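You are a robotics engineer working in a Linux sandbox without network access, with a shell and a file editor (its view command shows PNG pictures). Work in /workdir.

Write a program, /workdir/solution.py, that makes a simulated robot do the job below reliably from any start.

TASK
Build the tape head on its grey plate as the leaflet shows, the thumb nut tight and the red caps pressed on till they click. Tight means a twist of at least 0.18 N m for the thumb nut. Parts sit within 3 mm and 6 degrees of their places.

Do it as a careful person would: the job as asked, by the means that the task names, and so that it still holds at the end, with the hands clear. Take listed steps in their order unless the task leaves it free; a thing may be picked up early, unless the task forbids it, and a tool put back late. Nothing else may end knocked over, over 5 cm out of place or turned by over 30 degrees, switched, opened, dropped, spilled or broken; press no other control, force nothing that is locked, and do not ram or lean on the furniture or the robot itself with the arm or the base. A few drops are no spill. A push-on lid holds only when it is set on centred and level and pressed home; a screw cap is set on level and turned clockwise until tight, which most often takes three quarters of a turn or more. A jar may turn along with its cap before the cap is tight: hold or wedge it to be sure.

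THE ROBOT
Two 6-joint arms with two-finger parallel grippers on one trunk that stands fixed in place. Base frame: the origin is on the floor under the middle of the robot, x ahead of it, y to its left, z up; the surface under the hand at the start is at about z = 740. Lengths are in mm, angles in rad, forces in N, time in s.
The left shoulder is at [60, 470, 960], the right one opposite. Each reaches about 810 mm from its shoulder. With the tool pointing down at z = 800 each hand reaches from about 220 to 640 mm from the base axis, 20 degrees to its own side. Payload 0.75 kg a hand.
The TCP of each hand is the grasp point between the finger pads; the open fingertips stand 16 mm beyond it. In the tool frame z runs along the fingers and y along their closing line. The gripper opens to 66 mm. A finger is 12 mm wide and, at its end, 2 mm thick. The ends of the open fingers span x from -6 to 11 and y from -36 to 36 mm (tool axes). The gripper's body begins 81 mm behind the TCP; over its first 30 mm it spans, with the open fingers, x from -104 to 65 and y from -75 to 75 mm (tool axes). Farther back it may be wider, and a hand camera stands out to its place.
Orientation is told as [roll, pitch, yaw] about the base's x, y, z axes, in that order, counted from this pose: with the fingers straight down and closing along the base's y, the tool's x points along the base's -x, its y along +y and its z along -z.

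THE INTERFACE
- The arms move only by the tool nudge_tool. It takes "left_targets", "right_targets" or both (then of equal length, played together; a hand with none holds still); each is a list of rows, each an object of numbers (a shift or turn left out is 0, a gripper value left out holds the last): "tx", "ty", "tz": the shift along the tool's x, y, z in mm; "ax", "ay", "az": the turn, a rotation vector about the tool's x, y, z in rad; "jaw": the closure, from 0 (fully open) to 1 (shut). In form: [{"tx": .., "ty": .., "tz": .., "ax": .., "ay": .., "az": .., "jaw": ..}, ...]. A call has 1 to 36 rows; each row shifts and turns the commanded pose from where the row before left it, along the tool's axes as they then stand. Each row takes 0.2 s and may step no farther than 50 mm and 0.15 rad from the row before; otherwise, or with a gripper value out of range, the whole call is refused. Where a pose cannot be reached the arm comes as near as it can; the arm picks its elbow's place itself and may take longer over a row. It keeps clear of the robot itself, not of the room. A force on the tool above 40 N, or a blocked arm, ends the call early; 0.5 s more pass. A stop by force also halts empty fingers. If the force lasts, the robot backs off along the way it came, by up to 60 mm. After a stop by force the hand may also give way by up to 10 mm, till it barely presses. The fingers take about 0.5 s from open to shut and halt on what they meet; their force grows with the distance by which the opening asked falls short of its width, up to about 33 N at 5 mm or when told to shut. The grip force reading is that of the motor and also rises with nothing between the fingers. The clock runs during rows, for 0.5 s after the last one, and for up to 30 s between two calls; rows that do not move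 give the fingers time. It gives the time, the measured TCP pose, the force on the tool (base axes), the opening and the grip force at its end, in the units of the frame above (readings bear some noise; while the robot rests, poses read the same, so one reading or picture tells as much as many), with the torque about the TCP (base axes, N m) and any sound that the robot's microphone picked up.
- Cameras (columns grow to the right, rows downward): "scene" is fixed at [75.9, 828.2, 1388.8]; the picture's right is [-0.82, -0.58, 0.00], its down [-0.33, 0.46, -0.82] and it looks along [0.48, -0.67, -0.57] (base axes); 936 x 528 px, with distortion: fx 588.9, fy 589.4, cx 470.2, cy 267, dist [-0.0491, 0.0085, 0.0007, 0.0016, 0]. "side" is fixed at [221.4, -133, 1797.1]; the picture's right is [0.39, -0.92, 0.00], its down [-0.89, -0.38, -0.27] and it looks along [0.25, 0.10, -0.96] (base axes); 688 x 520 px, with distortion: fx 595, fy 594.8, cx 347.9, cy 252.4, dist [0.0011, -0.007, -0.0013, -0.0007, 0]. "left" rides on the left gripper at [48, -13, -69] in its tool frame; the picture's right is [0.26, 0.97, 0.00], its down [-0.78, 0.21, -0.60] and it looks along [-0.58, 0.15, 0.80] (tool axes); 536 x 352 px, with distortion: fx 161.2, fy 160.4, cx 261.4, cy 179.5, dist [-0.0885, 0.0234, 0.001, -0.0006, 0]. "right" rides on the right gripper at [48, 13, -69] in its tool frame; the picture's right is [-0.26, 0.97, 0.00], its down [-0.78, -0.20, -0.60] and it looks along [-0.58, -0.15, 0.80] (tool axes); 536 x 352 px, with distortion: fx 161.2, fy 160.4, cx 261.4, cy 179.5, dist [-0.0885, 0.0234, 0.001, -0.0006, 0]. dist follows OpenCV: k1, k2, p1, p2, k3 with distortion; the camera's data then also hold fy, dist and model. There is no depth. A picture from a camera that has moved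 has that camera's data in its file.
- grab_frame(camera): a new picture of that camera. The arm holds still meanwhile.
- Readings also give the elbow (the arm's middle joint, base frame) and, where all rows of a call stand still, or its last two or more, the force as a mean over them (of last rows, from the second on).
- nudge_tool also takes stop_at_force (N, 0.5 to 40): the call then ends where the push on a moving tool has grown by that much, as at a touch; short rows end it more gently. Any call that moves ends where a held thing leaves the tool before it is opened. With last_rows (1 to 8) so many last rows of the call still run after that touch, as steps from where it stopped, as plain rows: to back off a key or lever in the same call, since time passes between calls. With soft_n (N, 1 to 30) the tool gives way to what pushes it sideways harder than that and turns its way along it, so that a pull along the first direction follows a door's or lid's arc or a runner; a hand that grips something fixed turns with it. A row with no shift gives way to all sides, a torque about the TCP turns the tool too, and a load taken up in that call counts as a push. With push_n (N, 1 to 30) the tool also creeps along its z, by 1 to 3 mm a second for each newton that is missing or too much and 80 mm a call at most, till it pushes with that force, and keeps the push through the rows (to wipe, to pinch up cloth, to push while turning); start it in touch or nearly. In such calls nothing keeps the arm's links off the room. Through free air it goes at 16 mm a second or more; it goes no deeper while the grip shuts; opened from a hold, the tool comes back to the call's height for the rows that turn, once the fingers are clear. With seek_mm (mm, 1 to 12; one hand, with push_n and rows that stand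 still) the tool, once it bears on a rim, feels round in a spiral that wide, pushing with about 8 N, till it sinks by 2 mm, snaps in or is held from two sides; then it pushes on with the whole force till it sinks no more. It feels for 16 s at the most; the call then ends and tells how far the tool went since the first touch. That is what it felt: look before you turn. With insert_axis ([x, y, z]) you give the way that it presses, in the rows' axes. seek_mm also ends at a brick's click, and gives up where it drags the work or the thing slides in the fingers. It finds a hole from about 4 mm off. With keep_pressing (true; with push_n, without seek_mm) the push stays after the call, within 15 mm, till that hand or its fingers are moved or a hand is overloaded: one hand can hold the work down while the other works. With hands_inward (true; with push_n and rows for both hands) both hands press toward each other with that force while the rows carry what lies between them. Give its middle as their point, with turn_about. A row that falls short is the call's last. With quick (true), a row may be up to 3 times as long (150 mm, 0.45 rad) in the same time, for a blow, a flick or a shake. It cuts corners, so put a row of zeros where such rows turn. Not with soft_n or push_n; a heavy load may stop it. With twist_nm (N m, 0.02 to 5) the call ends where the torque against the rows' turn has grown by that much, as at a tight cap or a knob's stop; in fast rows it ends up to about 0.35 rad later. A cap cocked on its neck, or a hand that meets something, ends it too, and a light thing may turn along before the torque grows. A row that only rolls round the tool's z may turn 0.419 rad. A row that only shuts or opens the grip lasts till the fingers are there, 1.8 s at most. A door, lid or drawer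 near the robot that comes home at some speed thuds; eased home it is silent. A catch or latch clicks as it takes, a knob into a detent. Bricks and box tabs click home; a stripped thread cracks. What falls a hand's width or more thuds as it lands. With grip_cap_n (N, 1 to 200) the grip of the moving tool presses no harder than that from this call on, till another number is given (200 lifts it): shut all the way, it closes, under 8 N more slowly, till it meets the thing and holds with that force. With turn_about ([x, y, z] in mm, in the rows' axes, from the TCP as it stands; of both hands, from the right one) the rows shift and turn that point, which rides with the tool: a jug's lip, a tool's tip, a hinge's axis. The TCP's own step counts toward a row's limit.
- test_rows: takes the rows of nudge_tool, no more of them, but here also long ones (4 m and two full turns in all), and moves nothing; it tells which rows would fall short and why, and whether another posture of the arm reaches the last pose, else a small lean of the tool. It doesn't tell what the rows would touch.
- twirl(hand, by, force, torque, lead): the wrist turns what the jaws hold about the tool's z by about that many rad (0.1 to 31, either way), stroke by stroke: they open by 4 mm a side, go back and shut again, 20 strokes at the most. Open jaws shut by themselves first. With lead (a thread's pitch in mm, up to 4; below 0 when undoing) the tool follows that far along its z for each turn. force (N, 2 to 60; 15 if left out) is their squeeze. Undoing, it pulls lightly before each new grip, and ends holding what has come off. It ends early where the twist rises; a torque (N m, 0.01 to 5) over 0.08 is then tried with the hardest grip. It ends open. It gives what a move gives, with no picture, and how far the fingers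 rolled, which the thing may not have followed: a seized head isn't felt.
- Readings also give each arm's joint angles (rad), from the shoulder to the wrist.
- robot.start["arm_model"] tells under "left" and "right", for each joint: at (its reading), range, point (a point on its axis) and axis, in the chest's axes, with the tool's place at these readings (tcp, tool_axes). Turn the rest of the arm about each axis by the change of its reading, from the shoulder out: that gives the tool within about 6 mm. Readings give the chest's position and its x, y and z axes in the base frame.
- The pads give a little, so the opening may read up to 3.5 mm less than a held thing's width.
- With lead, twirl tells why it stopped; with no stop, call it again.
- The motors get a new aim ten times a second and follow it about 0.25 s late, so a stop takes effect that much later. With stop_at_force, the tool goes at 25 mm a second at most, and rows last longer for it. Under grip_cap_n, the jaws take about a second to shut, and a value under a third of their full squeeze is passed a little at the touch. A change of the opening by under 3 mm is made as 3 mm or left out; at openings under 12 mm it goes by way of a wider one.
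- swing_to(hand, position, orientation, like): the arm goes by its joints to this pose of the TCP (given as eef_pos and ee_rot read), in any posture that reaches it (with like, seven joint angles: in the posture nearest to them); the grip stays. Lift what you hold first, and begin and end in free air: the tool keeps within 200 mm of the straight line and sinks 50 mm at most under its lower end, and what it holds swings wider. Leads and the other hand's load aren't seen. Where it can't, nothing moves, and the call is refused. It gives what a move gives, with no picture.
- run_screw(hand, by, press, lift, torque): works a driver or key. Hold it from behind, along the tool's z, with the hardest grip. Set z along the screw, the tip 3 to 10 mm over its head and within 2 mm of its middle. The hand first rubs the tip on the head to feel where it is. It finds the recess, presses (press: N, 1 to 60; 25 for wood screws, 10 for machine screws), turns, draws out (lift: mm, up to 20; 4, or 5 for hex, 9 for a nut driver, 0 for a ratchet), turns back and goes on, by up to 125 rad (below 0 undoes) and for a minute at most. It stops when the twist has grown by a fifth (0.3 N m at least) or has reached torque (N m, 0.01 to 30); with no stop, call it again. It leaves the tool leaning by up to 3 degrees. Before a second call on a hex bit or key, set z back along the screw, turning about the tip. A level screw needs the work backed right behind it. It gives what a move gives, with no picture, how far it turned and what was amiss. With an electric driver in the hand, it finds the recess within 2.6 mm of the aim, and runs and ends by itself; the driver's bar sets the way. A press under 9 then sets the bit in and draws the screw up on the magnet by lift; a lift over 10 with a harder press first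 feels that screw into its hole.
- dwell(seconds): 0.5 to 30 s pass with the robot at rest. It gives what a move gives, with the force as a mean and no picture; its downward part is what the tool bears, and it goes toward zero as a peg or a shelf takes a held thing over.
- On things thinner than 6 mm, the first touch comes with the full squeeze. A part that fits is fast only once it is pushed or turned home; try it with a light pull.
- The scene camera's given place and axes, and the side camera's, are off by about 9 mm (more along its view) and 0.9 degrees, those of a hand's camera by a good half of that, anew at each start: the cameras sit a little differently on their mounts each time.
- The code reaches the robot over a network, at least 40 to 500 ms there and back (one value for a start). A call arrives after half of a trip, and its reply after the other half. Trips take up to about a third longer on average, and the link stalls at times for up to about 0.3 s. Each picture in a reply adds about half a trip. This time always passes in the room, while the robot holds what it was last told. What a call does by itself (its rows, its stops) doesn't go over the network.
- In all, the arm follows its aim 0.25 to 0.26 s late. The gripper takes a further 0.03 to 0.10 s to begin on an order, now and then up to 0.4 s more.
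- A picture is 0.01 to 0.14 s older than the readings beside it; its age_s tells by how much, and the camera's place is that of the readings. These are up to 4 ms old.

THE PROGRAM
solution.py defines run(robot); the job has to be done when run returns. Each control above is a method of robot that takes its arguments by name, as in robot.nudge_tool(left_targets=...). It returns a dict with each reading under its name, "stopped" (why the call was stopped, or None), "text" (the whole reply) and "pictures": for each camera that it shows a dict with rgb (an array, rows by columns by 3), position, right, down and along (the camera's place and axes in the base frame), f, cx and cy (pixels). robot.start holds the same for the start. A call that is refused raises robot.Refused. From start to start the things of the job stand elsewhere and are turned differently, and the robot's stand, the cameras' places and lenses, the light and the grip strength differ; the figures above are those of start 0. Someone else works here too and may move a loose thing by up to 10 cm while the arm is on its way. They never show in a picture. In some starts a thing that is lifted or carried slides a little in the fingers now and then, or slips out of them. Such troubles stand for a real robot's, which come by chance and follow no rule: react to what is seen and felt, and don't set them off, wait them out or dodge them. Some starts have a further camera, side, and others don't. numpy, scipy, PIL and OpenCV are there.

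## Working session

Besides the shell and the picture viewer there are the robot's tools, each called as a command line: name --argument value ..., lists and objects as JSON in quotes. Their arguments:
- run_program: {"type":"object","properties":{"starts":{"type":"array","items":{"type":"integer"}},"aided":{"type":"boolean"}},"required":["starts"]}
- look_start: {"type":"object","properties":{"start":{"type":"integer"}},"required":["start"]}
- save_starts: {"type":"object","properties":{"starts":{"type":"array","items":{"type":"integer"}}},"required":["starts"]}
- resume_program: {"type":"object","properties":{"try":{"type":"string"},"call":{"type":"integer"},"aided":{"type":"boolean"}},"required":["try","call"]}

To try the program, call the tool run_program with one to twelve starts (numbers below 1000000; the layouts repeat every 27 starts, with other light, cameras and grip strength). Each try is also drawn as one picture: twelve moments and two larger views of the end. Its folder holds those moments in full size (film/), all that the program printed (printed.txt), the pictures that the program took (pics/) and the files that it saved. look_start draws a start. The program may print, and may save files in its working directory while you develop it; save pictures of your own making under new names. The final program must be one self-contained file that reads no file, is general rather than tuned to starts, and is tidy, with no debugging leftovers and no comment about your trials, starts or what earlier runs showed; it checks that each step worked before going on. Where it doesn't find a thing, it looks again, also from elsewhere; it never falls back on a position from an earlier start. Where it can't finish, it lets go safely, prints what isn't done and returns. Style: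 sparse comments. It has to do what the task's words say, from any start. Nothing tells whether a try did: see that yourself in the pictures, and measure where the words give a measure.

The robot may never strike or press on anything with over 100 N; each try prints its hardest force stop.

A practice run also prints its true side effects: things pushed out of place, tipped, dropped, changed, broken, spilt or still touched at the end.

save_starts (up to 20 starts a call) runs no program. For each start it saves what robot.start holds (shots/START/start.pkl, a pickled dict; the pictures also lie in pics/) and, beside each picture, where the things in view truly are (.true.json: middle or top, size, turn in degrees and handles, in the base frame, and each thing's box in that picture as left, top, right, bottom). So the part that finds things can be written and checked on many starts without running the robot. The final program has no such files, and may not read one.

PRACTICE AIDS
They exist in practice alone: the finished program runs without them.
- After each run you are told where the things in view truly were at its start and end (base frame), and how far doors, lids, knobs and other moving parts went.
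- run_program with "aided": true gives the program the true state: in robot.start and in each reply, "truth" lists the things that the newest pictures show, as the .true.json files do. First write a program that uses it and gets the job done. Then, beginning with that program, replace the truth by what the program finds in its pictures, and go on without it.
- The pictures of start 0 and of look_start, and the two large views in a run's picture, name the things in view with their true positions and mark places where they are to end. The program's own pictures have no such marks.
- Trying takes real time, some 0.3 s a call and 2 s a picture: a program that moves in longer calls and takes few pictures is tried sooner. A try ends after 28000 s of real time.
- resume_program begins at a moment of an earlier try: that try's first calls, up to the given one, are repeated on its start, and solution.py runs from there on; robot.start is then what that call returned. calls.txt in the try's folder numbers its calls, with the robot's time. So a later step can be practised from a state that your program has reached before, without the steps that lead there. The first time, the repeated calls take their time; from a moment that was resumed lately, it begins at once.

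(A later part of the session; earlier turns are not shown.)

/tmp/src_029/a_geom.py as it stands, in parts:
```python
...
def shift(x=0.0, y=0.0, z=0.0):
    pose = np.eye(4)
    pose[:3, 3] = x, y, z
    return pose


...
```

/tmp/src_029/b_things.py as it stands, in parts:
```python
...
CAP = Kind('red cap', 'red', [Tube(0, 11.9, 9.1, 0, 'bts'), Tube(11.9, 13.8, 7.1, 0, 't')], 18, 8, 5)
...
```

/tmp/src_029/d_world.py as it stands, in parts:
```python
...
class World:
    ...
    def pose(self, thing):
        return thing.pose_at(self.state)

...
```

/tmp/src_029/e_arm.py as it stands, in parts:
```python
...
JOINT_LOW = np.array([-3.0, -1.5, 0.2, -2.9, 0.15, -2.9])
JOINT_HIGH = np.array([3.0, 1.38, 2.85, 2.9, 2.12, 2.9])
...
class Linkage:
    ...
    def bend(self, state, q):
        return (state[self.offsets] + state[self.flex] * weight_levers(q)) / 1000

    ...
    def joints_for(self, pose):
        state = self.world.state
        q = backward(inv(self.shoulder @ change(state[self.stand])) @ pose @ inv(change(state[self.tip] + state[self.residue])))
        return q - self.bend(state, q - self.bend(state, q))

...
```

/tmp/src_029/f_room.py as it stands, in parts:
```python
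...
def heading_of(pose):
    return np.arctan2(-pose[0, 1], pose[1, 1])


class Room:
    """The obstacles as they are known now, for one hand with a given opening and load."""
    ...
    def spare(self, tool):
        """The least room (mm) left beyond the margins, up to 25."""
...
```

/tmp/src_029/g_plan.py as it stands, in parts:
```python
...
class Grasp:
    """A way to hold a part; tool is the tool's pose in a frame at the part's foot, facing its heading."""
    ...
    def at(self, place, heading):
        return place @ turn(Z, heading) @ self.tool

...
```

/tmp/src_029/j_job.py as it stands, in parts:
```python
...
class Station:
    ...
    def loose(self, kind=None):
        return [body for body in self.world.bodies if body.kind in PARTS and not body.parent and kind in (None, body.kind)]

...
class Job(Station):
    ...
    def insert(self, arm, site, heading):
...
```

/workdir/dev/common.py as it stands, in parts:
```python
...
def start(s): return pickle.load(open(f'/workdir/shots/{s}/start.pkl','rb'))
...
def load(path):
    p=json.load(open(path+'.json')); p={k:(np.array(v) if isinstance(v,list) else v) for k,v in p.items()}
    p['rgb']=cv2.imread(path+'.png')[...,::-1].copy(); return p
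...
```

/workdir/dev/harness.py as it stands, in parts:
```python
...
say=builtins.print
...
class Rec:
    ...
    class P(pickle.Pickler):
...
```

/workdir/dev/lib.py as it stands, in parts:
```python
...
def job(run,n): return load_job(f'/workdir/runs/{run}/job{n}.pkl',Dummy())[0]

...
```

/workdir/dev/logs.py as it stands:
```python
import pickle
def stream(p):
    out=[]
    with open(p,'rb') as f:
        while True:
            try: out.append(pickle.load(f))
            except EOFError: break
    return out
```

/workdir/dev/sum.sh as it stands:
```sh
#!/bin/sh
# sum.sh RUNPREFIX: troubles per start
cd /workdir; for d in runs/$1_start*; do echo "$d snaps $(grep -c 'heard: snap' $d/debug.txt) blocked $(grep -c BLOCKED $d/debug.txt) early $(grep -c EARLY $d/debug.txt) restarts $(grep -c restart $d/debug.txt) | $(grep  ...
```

run_program --starts '[140,141,142,143,144,145,146,147,148,149,150,151]' --aided true

```text
start 140: the program ran to its end; ended at 1094 s after 624 calls; force stops 0; side effects: none; picture: runs/032_start140/film.png
truly, at the start (base frame, mm): brake ring middle [642.0, 365.0, 745.0], turned 177.0 degrees; reel hub middle [434.0, 478.0, 757.0], turned -138.0 degrees; amber tape roll middle [380.0, 291.0, 755.0], turned 167.0 degrees; clamp disc middle [592.0, -277.0, 748.0], turned -90.0 degrees; spacer sleeve middle [563.0, -192.0, 746.0], turned -5.0 degrees; guide roller middle [290.0, -140.0, 759.0], turned 163.0 degrees; pinch roller middle [372.0, -87.0, 759.0], turned 153.0 degrees; guide roller middle [387.0, -270.0, 759.0], turned 159.0 degrees; felt wiper middle [521.0, -181.0, 763.0], turned -48.0 degrees; thumb nut middle [429.0, -166.0, 748.0], turned 140.0 degrees; retaining cap middle [327.0, -256.0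, 747.0], turned 121.0 degrees; retaining cap middle [472.0, -307.0, 747.0], turned 77.0 degrees; retaining cap middle [331.0, 28.0, 747.0], turned 86.0 degrees; tape head plate middle [435.0, 78.0, 789.0], turned -90.0 degrees; leaflet middle [604.0, 96.0, 883.0], turned -88.0 degrees; red plug middle [219.0, -434.0, 746.0], turned -90.0 degrees
truly, at the end (base frame, mm): brake ring middle [435.0, 138.0, 759.0], turned 146.0 degrees; reel hub middle [435.0, 138.0, 781.0], turned 180.0 degrees; amber tape roll middle [435.0, 138.0, 783.0], turned 156.0 degrees; clamp disc middle [435.0, 138.0, 806.0], turned -99.0 degrees; spacer sleeve middle [435.0, 138.0, 820.0], turned -45.0 degrees; guide roller middle [477.0, 50.0, 783.0], turned -157.0 degrees; pinch roller middle [399.0, 26.0, 783.0], turned 141.0 degrees; guide roller middle [471.0, -20.0, 783.0], turned 129.0 degrees; felt wiper middle [395.0, -25.0, 777.0], turned -90.0 degrees; thumb nut middle [435.0, 138.0, 834.0], turned 130.0 degrees; retaining cap middle [471.0, -20.0, 810.0], turned 82.0 degrees; retaining cap middle [477.0, 50.0, 810.0], turned 62.0 degrees; retaining cap middle [399.0, 26.0, 810.0], turned 89.0 degrees; red plug middle [219.0, -434.0, 746.0], turned -90.0 degrees; red plug middle [219.0, -466.0, 746.0], turned -90.0 degrees; red lead middle [333.0, -450.0, 743.0]
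[]

start 141: the program ran to its end; ended at 982 s after 608 calls; force stops 0; side effects: none; picture: runs/032_start141/film.png
truly, at the start (base frame, mm): brake ring middle [312.0, 493.0, 745.0], turned -168.0 degrees; reel hub middle [366.0, 359.0, 757.0], turned -80.0 degrees; amber tape roll middle [533.0, 391.0, 755.0], turned 81.0 degrees; clamp disc middle [595.0, -225.0, 748.0], turned -175.0 degrees; spacer sleeve middle [326.0, -262.0, 746.0], turned 158.0 degrees; guide roller middle [313.0, 181.0, 759.0], turned 135.0 degrees; pinch roller middle [394.0, -283.0, 759.0], turned -81.0 degrees; guide roller middle [490.0, -235.0, 759.0], turned 119.0 degrees; felt wiper middle [283.0, -14.0, 763.0], turned -179.0 degrees; thumb nut middle [409.0, -123.0, 748.0], turned 106.0 degrees; retaining cap middle [392.0, -231.0, 747.0], turned 12.0 degrees; retaining cap middle [338.0, -62.0, 747.0], turned -121.0 degrees; retaining cap middle [268.0, -235.0, 747.0], turned -45.0 degrees; tape head plate middle [435.0, 78.0, 789.0], turned -90.0 degrees; leaflet middle [594.0, 80.0, 883.0], turned -90.0 degrees; red lead middle [333.0, -450.0, 743.0]
truly, at the end (base frame, mm): brake ring middle [435.0, 138.0, 759.0], turned 145.0 degrees; reel hub middle [435.0, 138.0, 781.0], turned -102.0 degrees; amber tape roll middle [436.0, 138.0, 783.0], turned 47.0 degrees; clamp disc middle [435.0, 138.0, 806.0], turned 173.0 degrees; spacer sleeve middle [435.0, 138.0, 820.0], turned 143.0 degrees; guide roller middle [477.0, 50.0, 783.0], turned 109.0 degrees; pinch roller middle [399.0, 26.0, 783.0], turned -2.0 degrees; guide roller middle [471.0, -20.0, 783.0], turned 120.0 degrees; felt wiper middle [395.0, -25.0, 777.0], turned -90.0 degrees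; thumb nut middle [435.0, 138.0, 834.0], turned 115.0 degrees; retaining cap middle [471.0, -20.0, 810.0], turned -15.0 degrees; retaining cap middle [399.0, 26.0, 810.0], turned -138.0 degrees; retaining cap middle [477.0, 50.0, 810.0], turned -97.0 degrees; red plug middle [219.0, -434.0, 746.0], turned -90.0 degrees; red plug middle [219.0, -466.0, 746.0], turned -90.0 degrees; red lead middle [333.0, -450.0, 743.0]
[]

start 142: the program ran to its end; ended at 1004 s after 640 calls; force stops 0; side effects: none; picture: runs/032_start142/film.png
truly, at the start (base frame, mm): brake ring middle [347.0, 444.0, 745.0], turned 39.0 degrees; reel hub middle [395.0, 330.0, 757.0], turned -86.0 degrees; amber tape roll middle [556.0, 409.0, 755.0], turned 54.0 degrees; clamp disc middle [500.0, -222.0, 748.0], turned -172.0 degrees; spacer sleeve middle [341.0, -79.0, 746.0], turned -112.0 degrees; guide roller middle [348.0, -137.0, 759.0], turned -120.0 degrees; pinch roller middle [315.0, -254.0, 759.0], turned 78.0 degrees; guide roller middle [374.0, -221.0, 759.0], turned 56.0 degrees; felt wiper middle [393.0, -88.0, 763.0], turned 36.0 degrees; thumb nut middle [605.0, -309.0, 748.0], turned -116.0 degrees; retaining cap middle [305.0, -25.0, 747.0], turned 85.0 degrees; retaining cap middle [401.0, -161.0, 747.0], turned 95.0 degrees; retaining cap middle [444.0, -136.0, 747.0], turned -38.0 degrees; tape head plate middle [435.0, 78.0, 789.0], turned -90.0 degrees; leaflet middle [603.0, 70.0, 883.0], turned -88.0 degrees; red lead middle [333.0, -450.0, 743.0]
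truly, at the end (base frame, mm): brake ring middle [435.0, 138.0, 759.0], turned 4.0 degrees; reel hub middle [435.0, 138.0, 781.0], turned -108.0 degrees; amber tape roll middle [436.0, 138.0, 783.0], turned 10.0 degrees; clamp disc middle [435.0, 138.0, 806.0], turned 168.0 degrees; spacer sleeve middle [435.0, 138.0, 820.0], turned -111.0 degrees; guide roller middle [477.0, 50.0, 783.0], turned -64.0 degrees; pinch roller middle [399.0, 26.0, 783.0], turned 150.0 degrees; guide roller middle [471.0, -20.0, 783.0], turned 20.0 degrees; felt wiper middle [395.0, -25.0, 777.0], turned 90.0 degrees; thumb nut middle [435.0, 138.0, 834.0], turned -52.0 degrees; retaining cap middle [399.0, 26.0, 810.0], turned 103.0 degrees; retaining cap middle [477.0, 50.0, 810.0], turned 68.0 degrees; retaining cap middle [471.0, -20.0, 810.0], turned -47.0 degrees; red plug middle [219.0, -434.0, 746.0], turned -90.0 degrees; red lead middle [333.0, -450.0, 743.0]; red plug middle [219.0, -466.0, 746.0], turned -90.0 degrees
[]

start 143: the program ran to its end; ended at 1046 s after 629 calls; force stops 0; side effects: none; picture: runs/032_start143/film.png
truly, at the start (base frame, mm): brake ring middle [462.0, 389.0, 745.0], turned 48.0 degrees; reel hub middle [314.0, 318.0, 757.0], turned -50.0 degrees; amber tape roll middle [594.0, 417.0, 755.0], turned -152.0 degrees; clamp disc middle [572.0, -260.0, 748.0], turned -6.0 degrees; spacer sleeve middle [468.0, -222.0, 746.0], turned -24.0 degrees; guide roller middle [313.0, 130.0, 759.0], turned -52.0 degrees; pinch roller middle [349.0, -132.0, 759.0], turned -99.0 degrees; guide roller middle [309.0, -266.0, 759.0], turned -63.0 degrees; felt wiper middle [536.0, -181.0, 763.0], turned 91.0 degrees; thumb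 nut middle [314.0, -34.0, 748.0], turned 30.0 degrees; retaining cap middle [374.0, -78.0, 747.0], turned 114.0 degrees; retaining cap middle [427.0, -125.0, 747.0], turned 180.0 degrees; retaining cap middle [391.0, -206.0, 747.0], turned 143.0 degrees; tape head plate middle [435.0, 78.0, 789.0], turned -90.0 degrees; leaflet middle [611.0, 78.0, 883.0], turned -90.0 degrees; red plug middle [219.0, -434.0, 746.0], turned -90.0 degrees
truly, at the end (base frame, mm): brake ring middle [435.0, 138.0, 759.0], turned 18.0 degrees; reel hub middle [435.0, 138.0, 781.0], turned -58.0 degrees; amber tape roll middle [435.0, 137.0, 783.0], turned -157.0 degrees; clamp disc middle [435.0, 138.0, 806.0], turned -15.0 degrees; spacer sleeve middle [434.0, 138.0, 820.0], turned -45.0 degrees; guide roller middle [477.0, 50.0, 783.0], turned -27.0 degrees; pinch roller middle [399.0, 26.0, 783.0], turned -127.0 degrees; guide roller middle [471.0, -20.0, 783.0], turned 5.0 degrees; felt wiper middle [395.0, -25.0, 777.0], turned 90.0 degrees; thumb nut middle [435.0, 138.0, 834.0], turned 24.0 degrees; retaining cap middle [477.0, 50.0, 810.0], turned 131.0 degrees; retaining cap middle [399.0, 26.0, 810.0], turned -150.0 degrees; retaining cap middle [471.0, -20.0, 810.0], turned -154.0 degrees; red plug middle [219.0, -434.0, 746.0], turned -90.0 degrees; red plug middle [219.0, -466.0, 746.0], turned -90.0 degrees; red lead middle [333.0, -450.0, 743.0]
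[]

start 144: the program ran to its end; ended at 972 s after 647 calls; force stops 0; side effects: none; picture: runs/032_start144/film.png
truly, at the start (base frame, mm): brake ring middle [333.0, 329.0, 745.0], turned 119.0 degrees; reel hub middle [342.0, 506.0, 757.0], turned 108.0 degrees; amber tape roll middle [593.0, 411.0, 755.0], turned -44.0 degrees; clamp disc middle [555.0, -259.0, 748.0], turned -81.0 degrees; spacer sleeve middle [353.0, -295.0, 746.0], turned 2.0 degrees; guide roller middle [319.0, -36.0, 759.0], turned 142.0 degrees; pinch roller middle [348.0, -104.0, 759.0], turned 33.0 degrees; guide roller middle [402.0, -274.0, 759.0], turned 11.0 degrees; felt wiper middle [556.0, -346.0, 763.0], turned 11.0 degrees; thumb nut middle [444.0, -135.0, 748.0], turned -115.0 degrees; retaining cap middle [292.0, 154.0, 747.0], turned 80.0 degrees; retaining cap middle [395.0, -179.0, 747.0], turned -149.0 degrees; retaining cap middle [473.0, -273.0, 747.0], turned 79.0 degrees; tape head plate middle [435.0, 78.0, 789.0], turned -90.0 degrees; red lead middle [333.0, -450.0, 743.0]; leaflet middle [591.0, 83.0, 883.0], turned -90.0 degrees
truly, at the end (base frame, mm): brake ring middle [435.0, 138.0, 759.0], turned 87.0 degrees; reel hub middle [435.0, 138.0, 781.0], turned 60.0 degrees; amber tape roll middle [434.0, 138.0, 783.0], turned -43.0 degrees; clamp disc middle [435.0, 138.0, 806.0], turned 0.0 degrees; spacer sleeve middle [435.0, 138.0, 820.0], turned 64.0 degrees; guide roller middle [477.0, 50.0, 783.0], turned 177.0 degrees; pinch roller middle [399.0, 26.0, 783.0], turned 47.0 degrees; guide roller middle [471.0, -20.0, 783.0], turned 63.0 degrees; felt wiper middle [395.0, -25.0, 777.0], turned 90.0 degrees; thumb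 nut middle [435.0, 138.0, 834.0], turned -106.0 degrees; retaining cap middle [399.0, 26.0, 810.0], turned 81.0 degrees; retaining cap middle [471.0, -20.0, 810.0], turned 174.0 degrees; retaining cap middle [477.0, 50.0, 810.0], turned 152.0 degrees; red plug middle [219.0, -434.0, 746.0], turned -90.0 degrees; red plug middle [219.0, -466.0, 746.0], turned -90.0 degrees; red lead middle [333.0, -450.0, 743.0]
[]

start 145: the program ran to its end; ended at 1265 s after 659 calls; force stops 0; side effects: none; picture: runs/032_start145/film.png
truly, at the start (base frame, mm): brake ring middle [580.0, 355.0, 745.0], turned -121.0 degrees; reel hub middle [365.0, 326.0, 757.0], turned 2.0 degrees; amber tape roll middle [566.0, 478.0, 755.0], turned 53.0 degrees; clamp disc middle [423.0, -222.0, 748.0], turned 174.0 degrees; spacer sleeve middle [521.0, -255.0, 746.0], turned 166.0 degrees; guide roller middle [351.0, -325.0, 759.0], turned -158.0 degrees; pinch roller middle [305.0, 55.0, 759.0], turned 28.0 degrees; guide roller middle [324.0, -243.0, 759.0], turned -179.0 degrees; felt wiper middle [409.0, -125.0, 763.0], turned -37.0 degrees; thumb nut middle [422.0, -359.0, 748.0], turned 148.0 degrees; retaining cap middle [343.0, -115.0, 747.0], turned -61.0 degrees; retaining cap middle [454.0, -86.0, 747.0], turned -152.0 degrees; retaining cap middle [613.0, -316.0, 747.0], turned 8.0 degrees; tape head plate middle [435.0, 78.0, 789.0], turned -90.0 degrees; red lead middle [333.0, -450.0, 743.0]; leaflet middle [592.0, 86.0, 883.0], turned -90.0 degrees
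truly, at the end (base frame, mm): brake ring middle [435.0, 138.0, 759.0], turned -144.0 degrees; reel hub middle [435.0, 138.0, 781.0], turned -15.0 degrees; amber tape roll middle [434.0, 138.0, 783.0], turned 19.0 degrees; clamp disc middle [434.0, 138.0, 806.0], turned 141.0 degrees; spacer sleeve middle [435.0, 138.0, 820.0], turned -115.0 degrees; guide roller middle [477.0, 50.0, 783.0], turned -168.0 degrees; pinch roller middle [399.0, 26.0, 783.0], turned -112.0 degrees; guide roller middle [471.0, -20.0, 783.0], turned 142.0 degrees; felt wiper middle [395.0, -25.0, 777.0], turned -90.0 degrees; thumb nut middle [435.0, 138.0, 834.0], turned -176.0 degrees; retaining cap middle [399.0, 26.0, 810.0], turned -22.0 degrees; retaining cap middle [471.0, -20.0, 810.0], turned -158.0 degrees; retaining cap middle [477.0, 50.0, 810.0], turned 79.0 degrees; red plug middle [219.0, -434.0, 746.0], turned -90.0 degrees; red plug middle [219.0, -466.0, 746.0], turned -90.0 degrees; red lead middle [333.0, -450.0, 743.0]
[]

start 146: the program ran to its end; ended at 1041 s after 654 calls; force stops 0; side effects: none; picture: runs/032_start146/film.png
truly, at the start (base frame, mm): brake ring middle [411.0, 214.0, 745.0], turned -165.0 degrees; reel hub middle [492.0, 365.0, 757.0], turned -74.0 degrees; amber tape roll middle [666.0, 418.0, 755.0], turned 32.0 degrees; clamp disc middle [633.0, -227.0, 748.0], turned -91.0 degrees; spacer sleeve middle [557.0, -103.0, 746.0], turned -75.0 degrees; guide roller middle [512.0, -256.0, 759.0], turned 144.0 degrees; pinch roller middle [397.0, 11.0, 759.0], turned 103.0 degrees; guide roller middle [417.0, -294.0, 759.0], turned 18.0 degrees; felt wiper middle [494.0, -319.0, 763.0], turned 11.0 degrees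; thumb nut middle [460.0, -175.0, 748.0], turned -48.0 degrees; retaining cap middle [516.0, -89.0, 747.0], turned 6.0 degrees; retaining cap middle [710.0, -167.0, 747.0], turned -119.0 degrees; retaining cap middle [636.0, -339.0, 747.0], turned -15.0 degrees; red plug middle [319.0, -434.0, 746.0], turned -90.0 degrees; tape head plate middle [535.0, 78.0, 789.0], turned -90.0 degrees; red lead middle [433.0, -450.0, 743.0]
truly, at the end (base frame, mm): brake ring middle [534.0, 138.0, 759.0], turned 162.0 degrees; reel hub middle [534.0, 138.0, 781.0], turned -70.0 degrees; amber tape roll middle [535.0, 139.0, 783.0], turned 1.0 degrees; clamp disc middle [535.0, 138.0, 806.0], turned -50.0 degrees; spacer sleeve middle [535.0, 138.0, 820.0], turned -6.0 degrees; guide roller middle [577.0, 51.0, 783.0], turned -166.0 degrees; pinch roller middle [499.0, 26.0, 783.0], turned 94.0 degrees; guide roller middle [571.0, -20.0, 783.0], turned 85.0 degrees; felt wiper middle [494.0, -319.0, 763.0], turned 11.0 degrees; thumb nut middle [535.0, 138.0, 834.0], turned -76.0 degrees; retaining cap middle [499.0, 26.0, 810.0], turned -19.0 degrees; retaining cap middle [710.0, -167.0, 747.0], turned -119.0 degrees; retaining cap middle [577.0, 50.0, 810.0], turned 22.0 degrees; red plug middle [319.0, -434.0, 746.0], turned -90.0 degrees; red plug middle [319.0, -466.0, 746.0], turned -90.0 degrees; purple plug middle [319.0, -499.0, 746.0], turned -90.0 degrees
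Stopped red cap: there is none within reach
['red cap', 'felt wiper']

start 147: the program ran to its end; ended at 886 s after 585 calls; force stops 0; side effects: none; picture: runs/032_start147/film.png
truly, at the start (base frame, mm): brake ring middle [331.0, 470.0, 745.0], turned 55.0 degrees; reel hub middle [382.0, 324.0, 757.0], turned -74.0 degrees; amber tape roll middle [560.0, 366.0, 755.0], turned 75.0 degrees; clamp disc middle [557.0, -286.0, 748.0], turned -148.0 degrees; spacer sleeve middle [442.0, -345.0, 746.0], turned 23.0 degrees; guide roller middle [308.0, 29.0, 759.0], turned -40.0 degrees; pinch roller middle [316.0, -214.0, 759.0], turned -158.0 degrees; guide roller middle [339.0, -281.0, 759.0], turned 131.0 degrees; felt wiper middle [433.0, -147.0, 763.0], turned 97.0 degrees; thumb nut middle [448.0, -106.0, 748.0], turned 91.0 degrees; retaining cap middle [330.0, -33.0, 747.0], turned 43.0 degrees; retaining cap middle [290.0, -116.0, 747.0], turned 82.0 degrees; retaining cap middle [340.0, -119.0, 747.0], turned 136.0 degrees; red lead middle [333.0, -450.0, 743.0]; tape head plate middle [435.0, 78.0, 789.0], turned -90.0 degrees; red plug middle [219.0, -434.0, 746.0], turned -90.0 degrees
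truly, at the end (base frame, mm): brake ring middle [435.0, 138.0, 759.0], turned 13.0 degrees; reel hub middle [435.0, 138.0, 781.0], turned -90.0 degrees; amber tape roll middle [436.0, 138.0, 783.0], turned 36.0 degrees; clamp disc middle [435.0, 138.0, 806.0], turned -65.0 degrees; spacer sleeve middle [435.0, 138.0, 820.0], turned 29.0 degrees; guide roller middle [477.0, 50.0, 783.0], turned -15.0 degrees; pinch roller middle [399.0, 26.0, 783.0], turned 167.0 degrees; guide roller middle [471.0, -20.0, 783.0], turned 98.0 degrees; felt wiper middle [395.0, -25.0, 777.0], turned 90.0 degrees; thumb nut middle [435.0, 138.0, 834.0], turned 102.0 degrees; retaining cap middle [399.0, 26.0, 810.0], turned 42.0 degrees; retaining cap middle [477.0, 50.0, 810.0], turned 122.0 degrees; retaining cap middle [471.0, -20.0, 810.0], turned 149.0 degrees; red plug middle [219.0, -434.0, 746.0], turned -90.0 degrees; red plug middle [219.0, -466.0, 746.0], turned -90.0 degrees; red lead middle [333.0, -450.0, 743.0]
[]

start 148: the program ran to its end; ended at 1273 s after 729 calls; force stops 0; side effects: none; picture: runs/032_start148/film.png
truly, at the start (base frame, mm): brake ring middle [370.0, 441.0, 745.0], turned 161.0 degrees; reel hub middle [416.0, 294.0, 757.0], turned 20.0 degrees; amber tape roll middle [621.0, 466.0, 755.0], turned -67.0 degrees; clamp disc middle [667.0, -262.0, 748.0], turned -12.0 degrees; spacer sleeve middle [507.0, -229.0, 746.0], turned 7.0 degrees; guide roller middle [552.0, -213.0, 759.0], turned -25.0 degrees; pinch roller middle [365.0, 26.0, 759.0], turned 118.0 degrees; guide roller middle [383.0, -249.0, 759.0], turned -127.0 degrees; felt wiper middle [688.0, -168.0, 763.0], turned 130.0 degrees; thumb nut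 middle [366.0, -186.0, 748.0], turned -61.0 degrees; retaining cap middle [367.0, 83.0, 747.0], turned -126.0 degrees; retaining cap middle [475.0, -284.0, 747.0], turned -104.0 degrees; retaining cap middle [403.0, -102.0, 747.0], turned -100.0 degrees; tape head plate middle [485.0, 78.0, 789.0], turned -90.0 degrees; leaflet middle [654.0, 86.0, 883.0], turned -89.0 degrees; red plug middle [269.0, -434.0, 746.0], turned -90.0 degrees
truly, at the end (base frame, mm): brake ring middle [485.0, 138.0, 759.0], turned 131.0 degrees; reel hub middle [485.0, 138.0, 781.0], turned 10.0 degrees; amber tape roll middle [486.0, 138.0, 783.0], turned -104.0 degrees; clamp disc middle [485.0, 138.0, 806.0], turned 69.0 degrees; spacer sleeve middle [485.0, 138.0, 820.0], turned 65.0 degrees; guide roller middle [527.0, 50.0, 783.0], turned 41.0 degrees; pinch roller middle [449.0, 26.0, 783.0], turned 134.0 degrees; guide roller middle [521.0, -20.0, 783.0], turned -163.0 degrees; felt wiper middle [445.0, -25.0, 777.0], turned 90.0 degrees; thumb nut middle [485.0, 138.0, 834.0], turned -86.0 degrees; retaining cap middle [449.0, 26.0, 810.0], turned -124.0 degrees; retaining cap middle [521.0, -20.0, 810.0], turned -28.0 degrees; retaining cap middle [527.0, 50.0, 810.0], turned -65.0 degrees; red plug middle [269.0, -434.0, 746.0], turned -90.0 degrees; red plug middle [269.0, -466.0, 746.0], turned -90.0 degrees; purple plug middle [269.0, -499.0, 746.0], turned -90.0 degrees
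[]

start 149: the program ran to its end; ended at 973 s after 684 calls; force stops 0; side effects: none; picture: runs/032_start149/film.png
truly, at the start (base frame, mm): brake ring middle [346.0, 444.0, 745.0], turned 29.0 degrees; reel hub middle [378.0, 318.0, 757.0], turned 82.0 degrees; amber tape roll middle [609.0, 423.0, 755.0], turned 53.0 degrees; clamp disc middle [542.0, -322.0, 748.0], turned -32.0 degrees; spacer sleeve middle [408.0, -260.0, 746.0], turned 170.0 degrees; guide roller middle [433.0, -171.0, 759.0], turned 23.0 degrees; pinch roller middle [321.0, -110.0, 759.0], turned 61.0 degrees; guide roller middle [312.0, 116.0, 759.0], turned 92.0 degrees; felt wiper middle [294.0, -231.0, 763.0], turned -42.0 degrees; thumb nut middle [380.0, -114.0, 748.0], turned -52.0 degrees; retaining cap middle [519.0, -217.0, 747.0], turned -163.0 degrees; retaining cap middle [646.0, -249.0, 747.0], turned 78.0 degrees; retaining cap middle [368.0, -192.0, 747.0], turned 9.0 degrees; tape head plate middle [435.0, 78.0, 789.0], turned -90.0 degrees; leaflet middle [611.0, 78.0, 883.0], turned -90.0 degrees; red lead middle [333.0, -450.0, 743.0]
truly, at the end (base frame, mm): brake ring middle [435.0, 138.0, 759.0], turned -8.0 degrees; reel hub middle [435.0, 138.0, 781.0], turned 65.0 degrees; amber tape roll middle [435.0, 138.0, 783.0], turned -1.0 degrees; clamp disc middle [435.0, 138.0, 806.0], turned 53.0 degrees; spacer sleeve middle [435.0, 138.0, 820.0], turned 151.0 degrees; guide roller middle [471.0, -20.0, 783.0], turned 59.0 degrees; pinch roller middle [399.0, 26.0, 783.0], turned 100.0 degrees; guide roller middle [477.0, 50.0, 783.0], turned 84.0 degrees; felt wiper middle [395.0, -25.0, 777.0], turned -90.0 degrees; thumb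 nut middle [435.0, 138.0, 834.0], turned -30.0 degrees; retaining cap middle [399.0, 26.0, 810.0], turned -129.0 degrees; retaining cap middle [477.0, 50.0, 810.0], turned 156.0 degrees; retaining cap middle [471.0, -20.0, 810.0], turned -19.0 degrees; red plug middle [219.0, -434.0, 746.0], turned -90.0 degrees; red plug middle [219.0, -466.0, 746.0], turned -90.0 degrees; red lead middle [333.0, -450.0, 743.0]
[]

start 150: the program ran to its end; ended at 959 s after 618 calls; force stops 0; side effects: none; picture: runs/032_start150/film.png
truly, at the start (base frame, mm): brake ring middle [473.0, 275.0, 745.0], turned 14.0 degrees; reel hub middle [348.0, 313.0, 757.0], turned -1.0 degrees; amber tape roll middle [544.0, 388.0, 755.0], turned -2.0 degrees; clamp disc middle [471.0, -265.0, 748.0], turned 170.0 degrees; spacer sleeve middle [471.0, -91.0, 746.0], turned 147.0 degrees; guide roller middle [474.0, -158.0, 759.0], turned 49.0 degrees; pinch roller middle [318.0, -97.0, 759.0], turned 90.0 degrees; guide roller middle [327.0, -46.0, 759.0], turned 61.0 degrees; felt wiper middle [303.0, -282.0, 763.0], turned -158.0 degrees; thumb nut middle [324.0, -162.0, 748.0], turned 180.0 degrees; retaining cap middle [273.0, 127.0, 747.0], turned -29.0 degrees; retaining cap middle [309.0, 18.0, 747.0], turned 60.0 degrees; retaining cap middle [648.0, -257.0, 747.0], turned -26.0 degrees; tape head plate middle [435.0, 78.0, 789.0], turned -90.0 degrees; leaflet middle [610.0, 90.0, 883.0], turned -90.0 degrees; red lead middle [333.0, -450.0, 743.0]
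truly, at the end (base frame, mm): brake ring middle [435.0, 138.0, 759.0], turned -52.0 degrees; reel hub middle [435.0, 138.0, 781.0], turned -14.0 degrees; amber tape roll middle [435.0, 139.0, 783.0], turned -35.0 degrees; clamp disc middle [435.0, 138.0, 806.0], turned 155.0 degrees; spacer sleeve middle [435.0, 138.0, 820.0], turned -179.0 degrees; guide roller middle [471.0, -20.0, 783.0], turned 26.0 degrees; pinch roller middle [399.0, 26.0, 783.0], turned 103.0 degrees; guide roller middle [477.0, 50.0, 783.0], turned 96.0 degrees; felt wiper middle [395.0, -25.0, 777.0], turned -90.0 degrees; thumb nut middle [435.0, 138.0, 834.0], turned -148.0 degrees; retaining cap middle [477.0, 50.0, 810.0], turned -33.0 degrees; retaining cap middle [399.0, 26.0, 810.0], turned 86.0 degrees; retaining cap middle [471.0, -20.0, 810.0], turned 64.0 degrees; red plug middle [219.0, -434.0, 746.0], turned -90.0 degrees; red plug middle [219.0, -466.0, 746.0], turned -90.0 degrees; red lead middle [333.0, -450.0, 743.0]
[]

start 151: the program ran to its end; ended at 937 s after 613 calls; force stops 0; side effects: none; picture: runs/032_start151/film.png
truly, at the start (base frame, mm): brake ring middle [334.0, 474.0, 745.0], turned -14.0 degrees; reel hub middle [356.0, 308.0, 757.0], turned 13.0 degrees; amber tape roll middle [537.0, 431.0, 755.0], turned 45.0 degrees; clamp disc middle [597.0, -218.0, 748.0], turned -128.0 degrees; spacer sleeve middle [486.0, -94.0, 746.0], turned 164.0 degrees; guide roller middle [305.0, -216.0, 759.0], turned 151.0 degrees; pinch roller middle [331.0, -108.0, 759.0], turned 113.0 degrees; guide roller middle [395.0, -141.0, 759.0], turned 168.0 degrees; felt wiper middle [425.0, -221.0, 763.0], turned 41.0 degrees; thumb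 nut middle [496.0, -235.0, 748.0], turned 56.0 degrees; retaining cap middle [313.0, 103.0, 747.0], turned 25.0 degrees; retaining cap middle [325.0, -29.0, 747.0], turned 46.0 degrees; retaining cap middle [502.0, -337.0, 747.0], turned 134.0 degrees; tape head plate middle [435.0, 78.0, 789.0], turned -90.0 degrees; red lead middle [333.0, -450.0, 743.0]; red plug middle [219.0, -434.0, 746.0], turned -90.0 degrees
truly, at the end (base frame, mm): brake ring middle [435.0, 138.0, 759.0], turned -56.0 degrees; reel hub middle [435.0, 138.0, 781.0], turned 3.0 degrees; amber tape roll middle [436.0, 139.0, 783.0], turned 6.0 degrees; clamp disc middle [435.0, 138.0, 806.0], turned -137.0 degrees; spacer sleeve middle [435.0, 138.0, 820.0], turned 135.0 degrees; guide roller middle [471.0, -20.0, 783.0], turned 107.0 degrees; pinch roller middle [399.0, 26.0, 783.0], turned 142.0 degrees; guide roller middle [477.0, 50.0, 783.0], turned -130.0 degrees; felt wiper middle [395.0, -25.0, 777.0], turned 90.0 degrees; thumb nut middle [435.0, 138.0, 834.0], turned 54.0 degrees; retaining cap middle [477.0, 50.0, 810.0], turned 18.0 degrees; retaining cap middle [399.0, 26.0, 810.0], turned 55.0 degrees; retaining cap middle [471.0, -20.0, 810.0], turned 139.0 degrees; red plug middle [219.0, -434.0, 746.0], turned -90.0 degrees; red lead middle [333.0, -450.0, 743.0]; red plug middle [219.0, -466.0, 746.0], turned -90.0 degrees
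[]
```

```bash
cd /workdir && sh dev/sum.sh 032; grep CHECKPOINT runs/032_start146/debug.txt | tail -3; grep -E "PLAN red|FORGET|align" runs/032_start146/debug.txt | grep -v aligned | cut -c1-150 | tail; ls runs/032_start146/o*.jpg | tail -3; python3 - <<'E'
import sys; sys.path.insert(0,'/workdir/dev')
from lib import *
import glob,re
n=max(int(re.findall(r'job(\d+)',f)[0]) for f in glob.glob('/workdir/runs/032_start146/job*.pkl'))
J=job('032_start146',n); W=J.world
for b in W.bodies:
    if not b.parent: say(b.kind.name,W.pose(b)[:3,3],'%.2f'%heading_of(W.pose(b)))
say(J.front)
E
```

```text
runs/032_start140 snaps 3 blocked 1 early 0 restarts 0 | 
runs/032_start141 snaps 3 blocked 1 early 0 restarts 0 | TROUBLE Retry('it is not where it was');
runs/032_start142 snaps 3 blocked 2 early 2 restarts 0 | 
runs/032_start143 snaps 3 blocked 3 early 0 restarts 0 | TROUBLE Stopped('the hand does not get to its place');
runs/032_start144 snaps 3 blocked 1 early 0 restarts 0 | TROUBLE Retry('it is not where it was');TROUBLE Stopped('stopped in row 5 (left hand): the held thing left the;TUMBLED tape roll [579.19 419.55  -0.34] tilt 0.01;TUMBLED tape roll [579.63 419.65  -0.04] tilt 0.00;
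runs/032_start145 snaps 3 blocked 0 early 0 restarts 0 | TROUBLE Stopped('stopped in row 11 (left hand): the held thing left th;TUMBLED pinch roller [294.76  35.25  16.3 ] tilt 1.55;TUMBLED pinch roller [331.27  37.72  17.17] tilt 1.58;TUMBLED pinch roller [314.2   70.77  -0.29] tilt 0.00;
runs/032_start146 snaps 2 blocked 1 early 0 restarts 0 | TROUBLE Retry('there is none within reach');TROUBLE Retry('there is none within reach');TROUBLE Retry('there is none within reach');TROUBLE Retry('there is none within reach');TROUBLE Retry('there is none within reach');TROUBLE Retry('there is none within reach');TROUBLE Retry('there is none within reach');TROUBLE Retry('there is none within reach');TROUBLE Retry('there is none within reach');TROU
runs/032_start147 snaps 3 blocked 0 early 2 restarts 0 | 
runs/032_start148 snaps 3 blocked 4 early 2 restarts 0 | TROUBLE Stopped('the hand does not get to its place');
runs/032_start149 snaps 4 blocked 6 early 0 restarts 0 |    <576 nudge_tool> heard: pop;
runs/032_start150 snaps 3 blocked 0 early 0 restarts 0 | TROUBLE Retry('it is not where it was');
runs/032_start151 snaps 3 blocked 0 early 0 restarts 0 | 
CHECKPOINT 540 red cap t 803.8 852.6
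CHECKPOINT 569 red cap t 803.8 892.6
CHECKPOINT 634 red cap t 991.7 933.4
   align 18
   align -3
PLAN red cap 1.9 right 0.6 False 1.2888824084905344 None 0.8392316574935275
PLAN red cap 3.2 right 0.3 False 0.21861263459193123 (array([413.1, -70. ]), np.float64(0.0)) 0.8475937683377976
PLAN red cap 1.6 left 0.6 False -1.3954858720715364 None -0.5340887535476713
runs/032_start146/o0651.jpg
runs/032_start146/o0652.jpg
runs/032_start146/o0653.jpg
plate [537.7   75.69  -0.02] 0.00
leaflet [640.37  77.46   0.66] 0.03
wall [786.83  63.8   -0.59] -0.00
felt wiper [ 496.98 -322.12   -0.  ] 0.19
red cap [ 712.37 -169.89   -0.  ] 0.00
360.0
```

View /workdir/runs/032_start146/film.png

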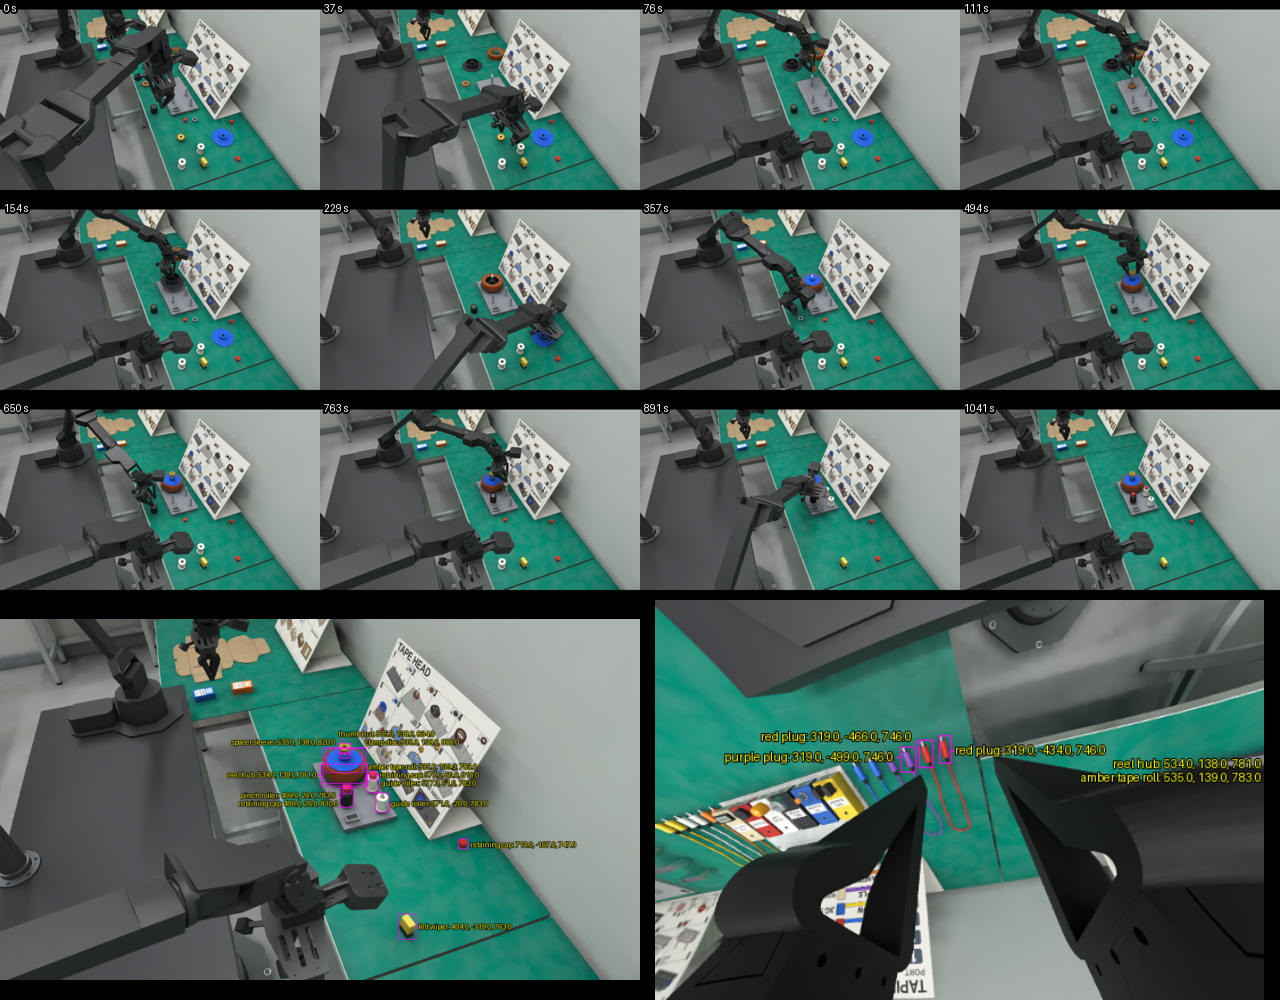

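```bash
cd /workdir && python3 - <<'E'
import sys; sys.path.insert(0,'/workdir/dev')
from lib import *
J=job('032_start146',634); W=J.world; R=J.arms[1]; part=J.loose(CAP)[0]; P=W.pose(part)
out=np.arctan2(*(P[:2,3]-R.shoulder[:2,3])[::-1]); room=Room(W,R,38,ignore=[part])
spins=np.arange(-1.2,1.21,.15); say('     ',' '.join('%5.2f'%s for s in spins))
for lean in (0.15,.3,.45,.6,.7,.8,.9,1.0,1.1):
    g=Grasp(R,CAP,lean,1); row=[]
    for s in spins:
        T=[shift(z=r)@g.at(P,out+s) for r in (0,45)]; q=np.array([R.joints_for(t) for t in T])
        bad=np.any(q<JOINT_LOW+(0,0,.22,0,.07,0)) or np.any(q>JOINT_HIGH-.05)
        row.append('%4.0f%s'%(min(room.spare(t) for t in T),'j' if bad else ' '))
    say('%.2f '%lean,' '.join(row))
g=Grasp(R,CAP,.9,1); say(R.joints_for(g.at(P,out)),R.joints_for(g.at(P,out+.3)))
E
grep -h leaflet runs/*_start11/*.txt runs/*_start38/*.txt runs/*_start119/*.txt 2>/dev/null | head -2 | cut -c1-200; python3 - <<'E'
import sys; sys.path.insert(0,'/workdir/dev')
from lib import *
from logs import stream
with open('/workdir/runs/032_start146/log.pkl','rb') as f:
    for i in range(60):
        n,k,r=pickle.load(f); t=[t for t in r.get('truth') or [] if t['name']=='leaflet' and abs(t['centre'][1]-80)<100]
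        if t: say(t); break
E
```

```text
      -1.20 -1.05 -0.90 -0.75 -0.60 -0.45 -0.30 -0.15 -0.00  0.15  0.30  0.45  0.60  0.75  0.90  1.05  1.20
0.15   -31j  -33j  -29j  -31j  -33j  -29j  -32j  -31j  -30j  -32j  -28j  -20j  -16j  -22j  -26j  -31j  -26j
0.30   -31j  -28j  -34j  -28j  -26j  -24j  -24j  -21j  -17j  -15j  -13j  -15j  -20j  -26j  -27j  -27j  -26j
0.45   -28j  -39j  -27j  -28j  -25j  -22j  -19j  -14j  -10j   -8j  -13j  -18j  -20j  -20j  -19j  -21j  -21j
0.60   -38j  -36j  -27j  -26j  -25j  -17j  -17j  -13j   -9j   -6j   -6j   -5j   -6j   -6j   -4j   -9j  -17j
0.70   -44j  -34j  -26j  -28j  -20j  -16j  -17j  -12j   -8j   -1j    1j    1j    4j    6j   -2j   -8j  -17j
0.80   -48j  -33j  -30j  -25j  -17j  -16j  -17j  -11j   -4j    3j    3j    3j    3j    3j    0j   -7j  -18j
0.90   -48j  -33j  -31j  -19j  -17j  -16j  -15j   -8j   -6j   -6j   -6j   -6j   -6j   -6j   -6j   -7j  -18j
1.00   -45j  -36j  -27j  -18j  -18j  -16j  -16j  -16j  -16j  -16j  -16j  -16j  -16j  -16j  -16j  -16j  -18j
1.10   -36j  -37j  -25j  -25j  -25j  -25j  -25j  -25j  -25j  -25j  -25j  -25j  -25j  -25j  -25j  -25j  -25j
[0.42 1.33 0.77 0.03 0.17 0.02] [ 0.34  1.37  0.68  0.95  0.39 -1.11]
   leaflet 0.52279884
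   try leaflet [635.84  59.52   0.  ] 47 0.37 38
[{'name': 'leaflet', 'centre': [710.0, 82.0, 883.0], 'size': [420.0, 145.0, 287.0], 'yaw': -88.0, 'tilt': 0, 'foot_top_z': [740.0, 1027.0]}]
```

```bash
cd /workdir && python3 - <<'E'
import sys; sys.path.insert(0,'/workdir/dev')
from lib import *
st=C.start(0)
for side in ('left','right'):
    m=st['arm_model'][side]
    js=m['joints'] if isinstance(m,dict) and 'joints' in m else m
    say(side,[ (np.round(j['range'],3).tolist()) for j in js] if isinstance(js,list) else {k:(v if k=='range' else '') for k,v in js.items()})
J=job('032_start146',634); W=J.world; R=J.arms[1]; part=J.loose(CAP)[0]; P=W.pose(part)
out=np.arctan2(*(P[:2,3]-R.shoulder[:2,3])[::-1])
for lean in (.6,.7,.8,.85):
    g=Grasp(R,CAP,lean,1); say(lean,[R.joints_for(g.at(P,out+s))[[1,2,4]].round(2).tolist() for s in (0,.15,.3,.45)])
say(R.bend(W.state,R.joints_for(g.at(P,out))))
E
grep -rh "joints allow" runs/03*/calls.txt runs/02*/debug.txt 2>/dev/null | head -3 | cut -c1-300
```

```text
left {'at': '', 'range': [[-3.05433, 3.05433], [-1.81514, 1.22173], [0.0, 0.0], [0.03491, 3.10669], [-3.05433, 3.05433], [-1.8326, 2.19911], [-3.05433, 3.05433]], 'point': '', 'axis': '', 'slides': '', 'tcp': '', 'tool_axes': ''}
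right {'at': '', 'range': [[-3.05433, 3.05433], [-1.81514, 1.22173], [0.0, 0.0], [0.03491, 3.10669], [-3.05433, 3.05433], [-1.8326, 2.19911], [-3.05433, 3.05433]], 'point': '', 'axis': '', 'slides': '', 'tcp': '', 'tool_axes': ''}
0.6 [[1.56, 0.13, 0.87], [1.63, 0.01, 0.94], [1.62, 0.01, 0.97], [1.62, 0.01, 1.03]]
0.7 [[1.41, 0.48, 0.57], [1.43, 0.46, 0.6], [1.47, 0.37, 0.7], [1.59, 0.11, 0.89]]
0.8 [[1.35, 0.65, 0.35], [1.37, 0.63, 0.4], [1.4, 0.56, 0.51], [1.47, 0.42, 0.67]]
0.85 [[1.34, 0.72, 0.26], [1.35, 0.69, 0.31], [1.38, 0.62, 0.44], [1.44, 0.5, 0.61]]
[ 0.01  0.   -0.01 -0.03 -0.01 -0.03]
```

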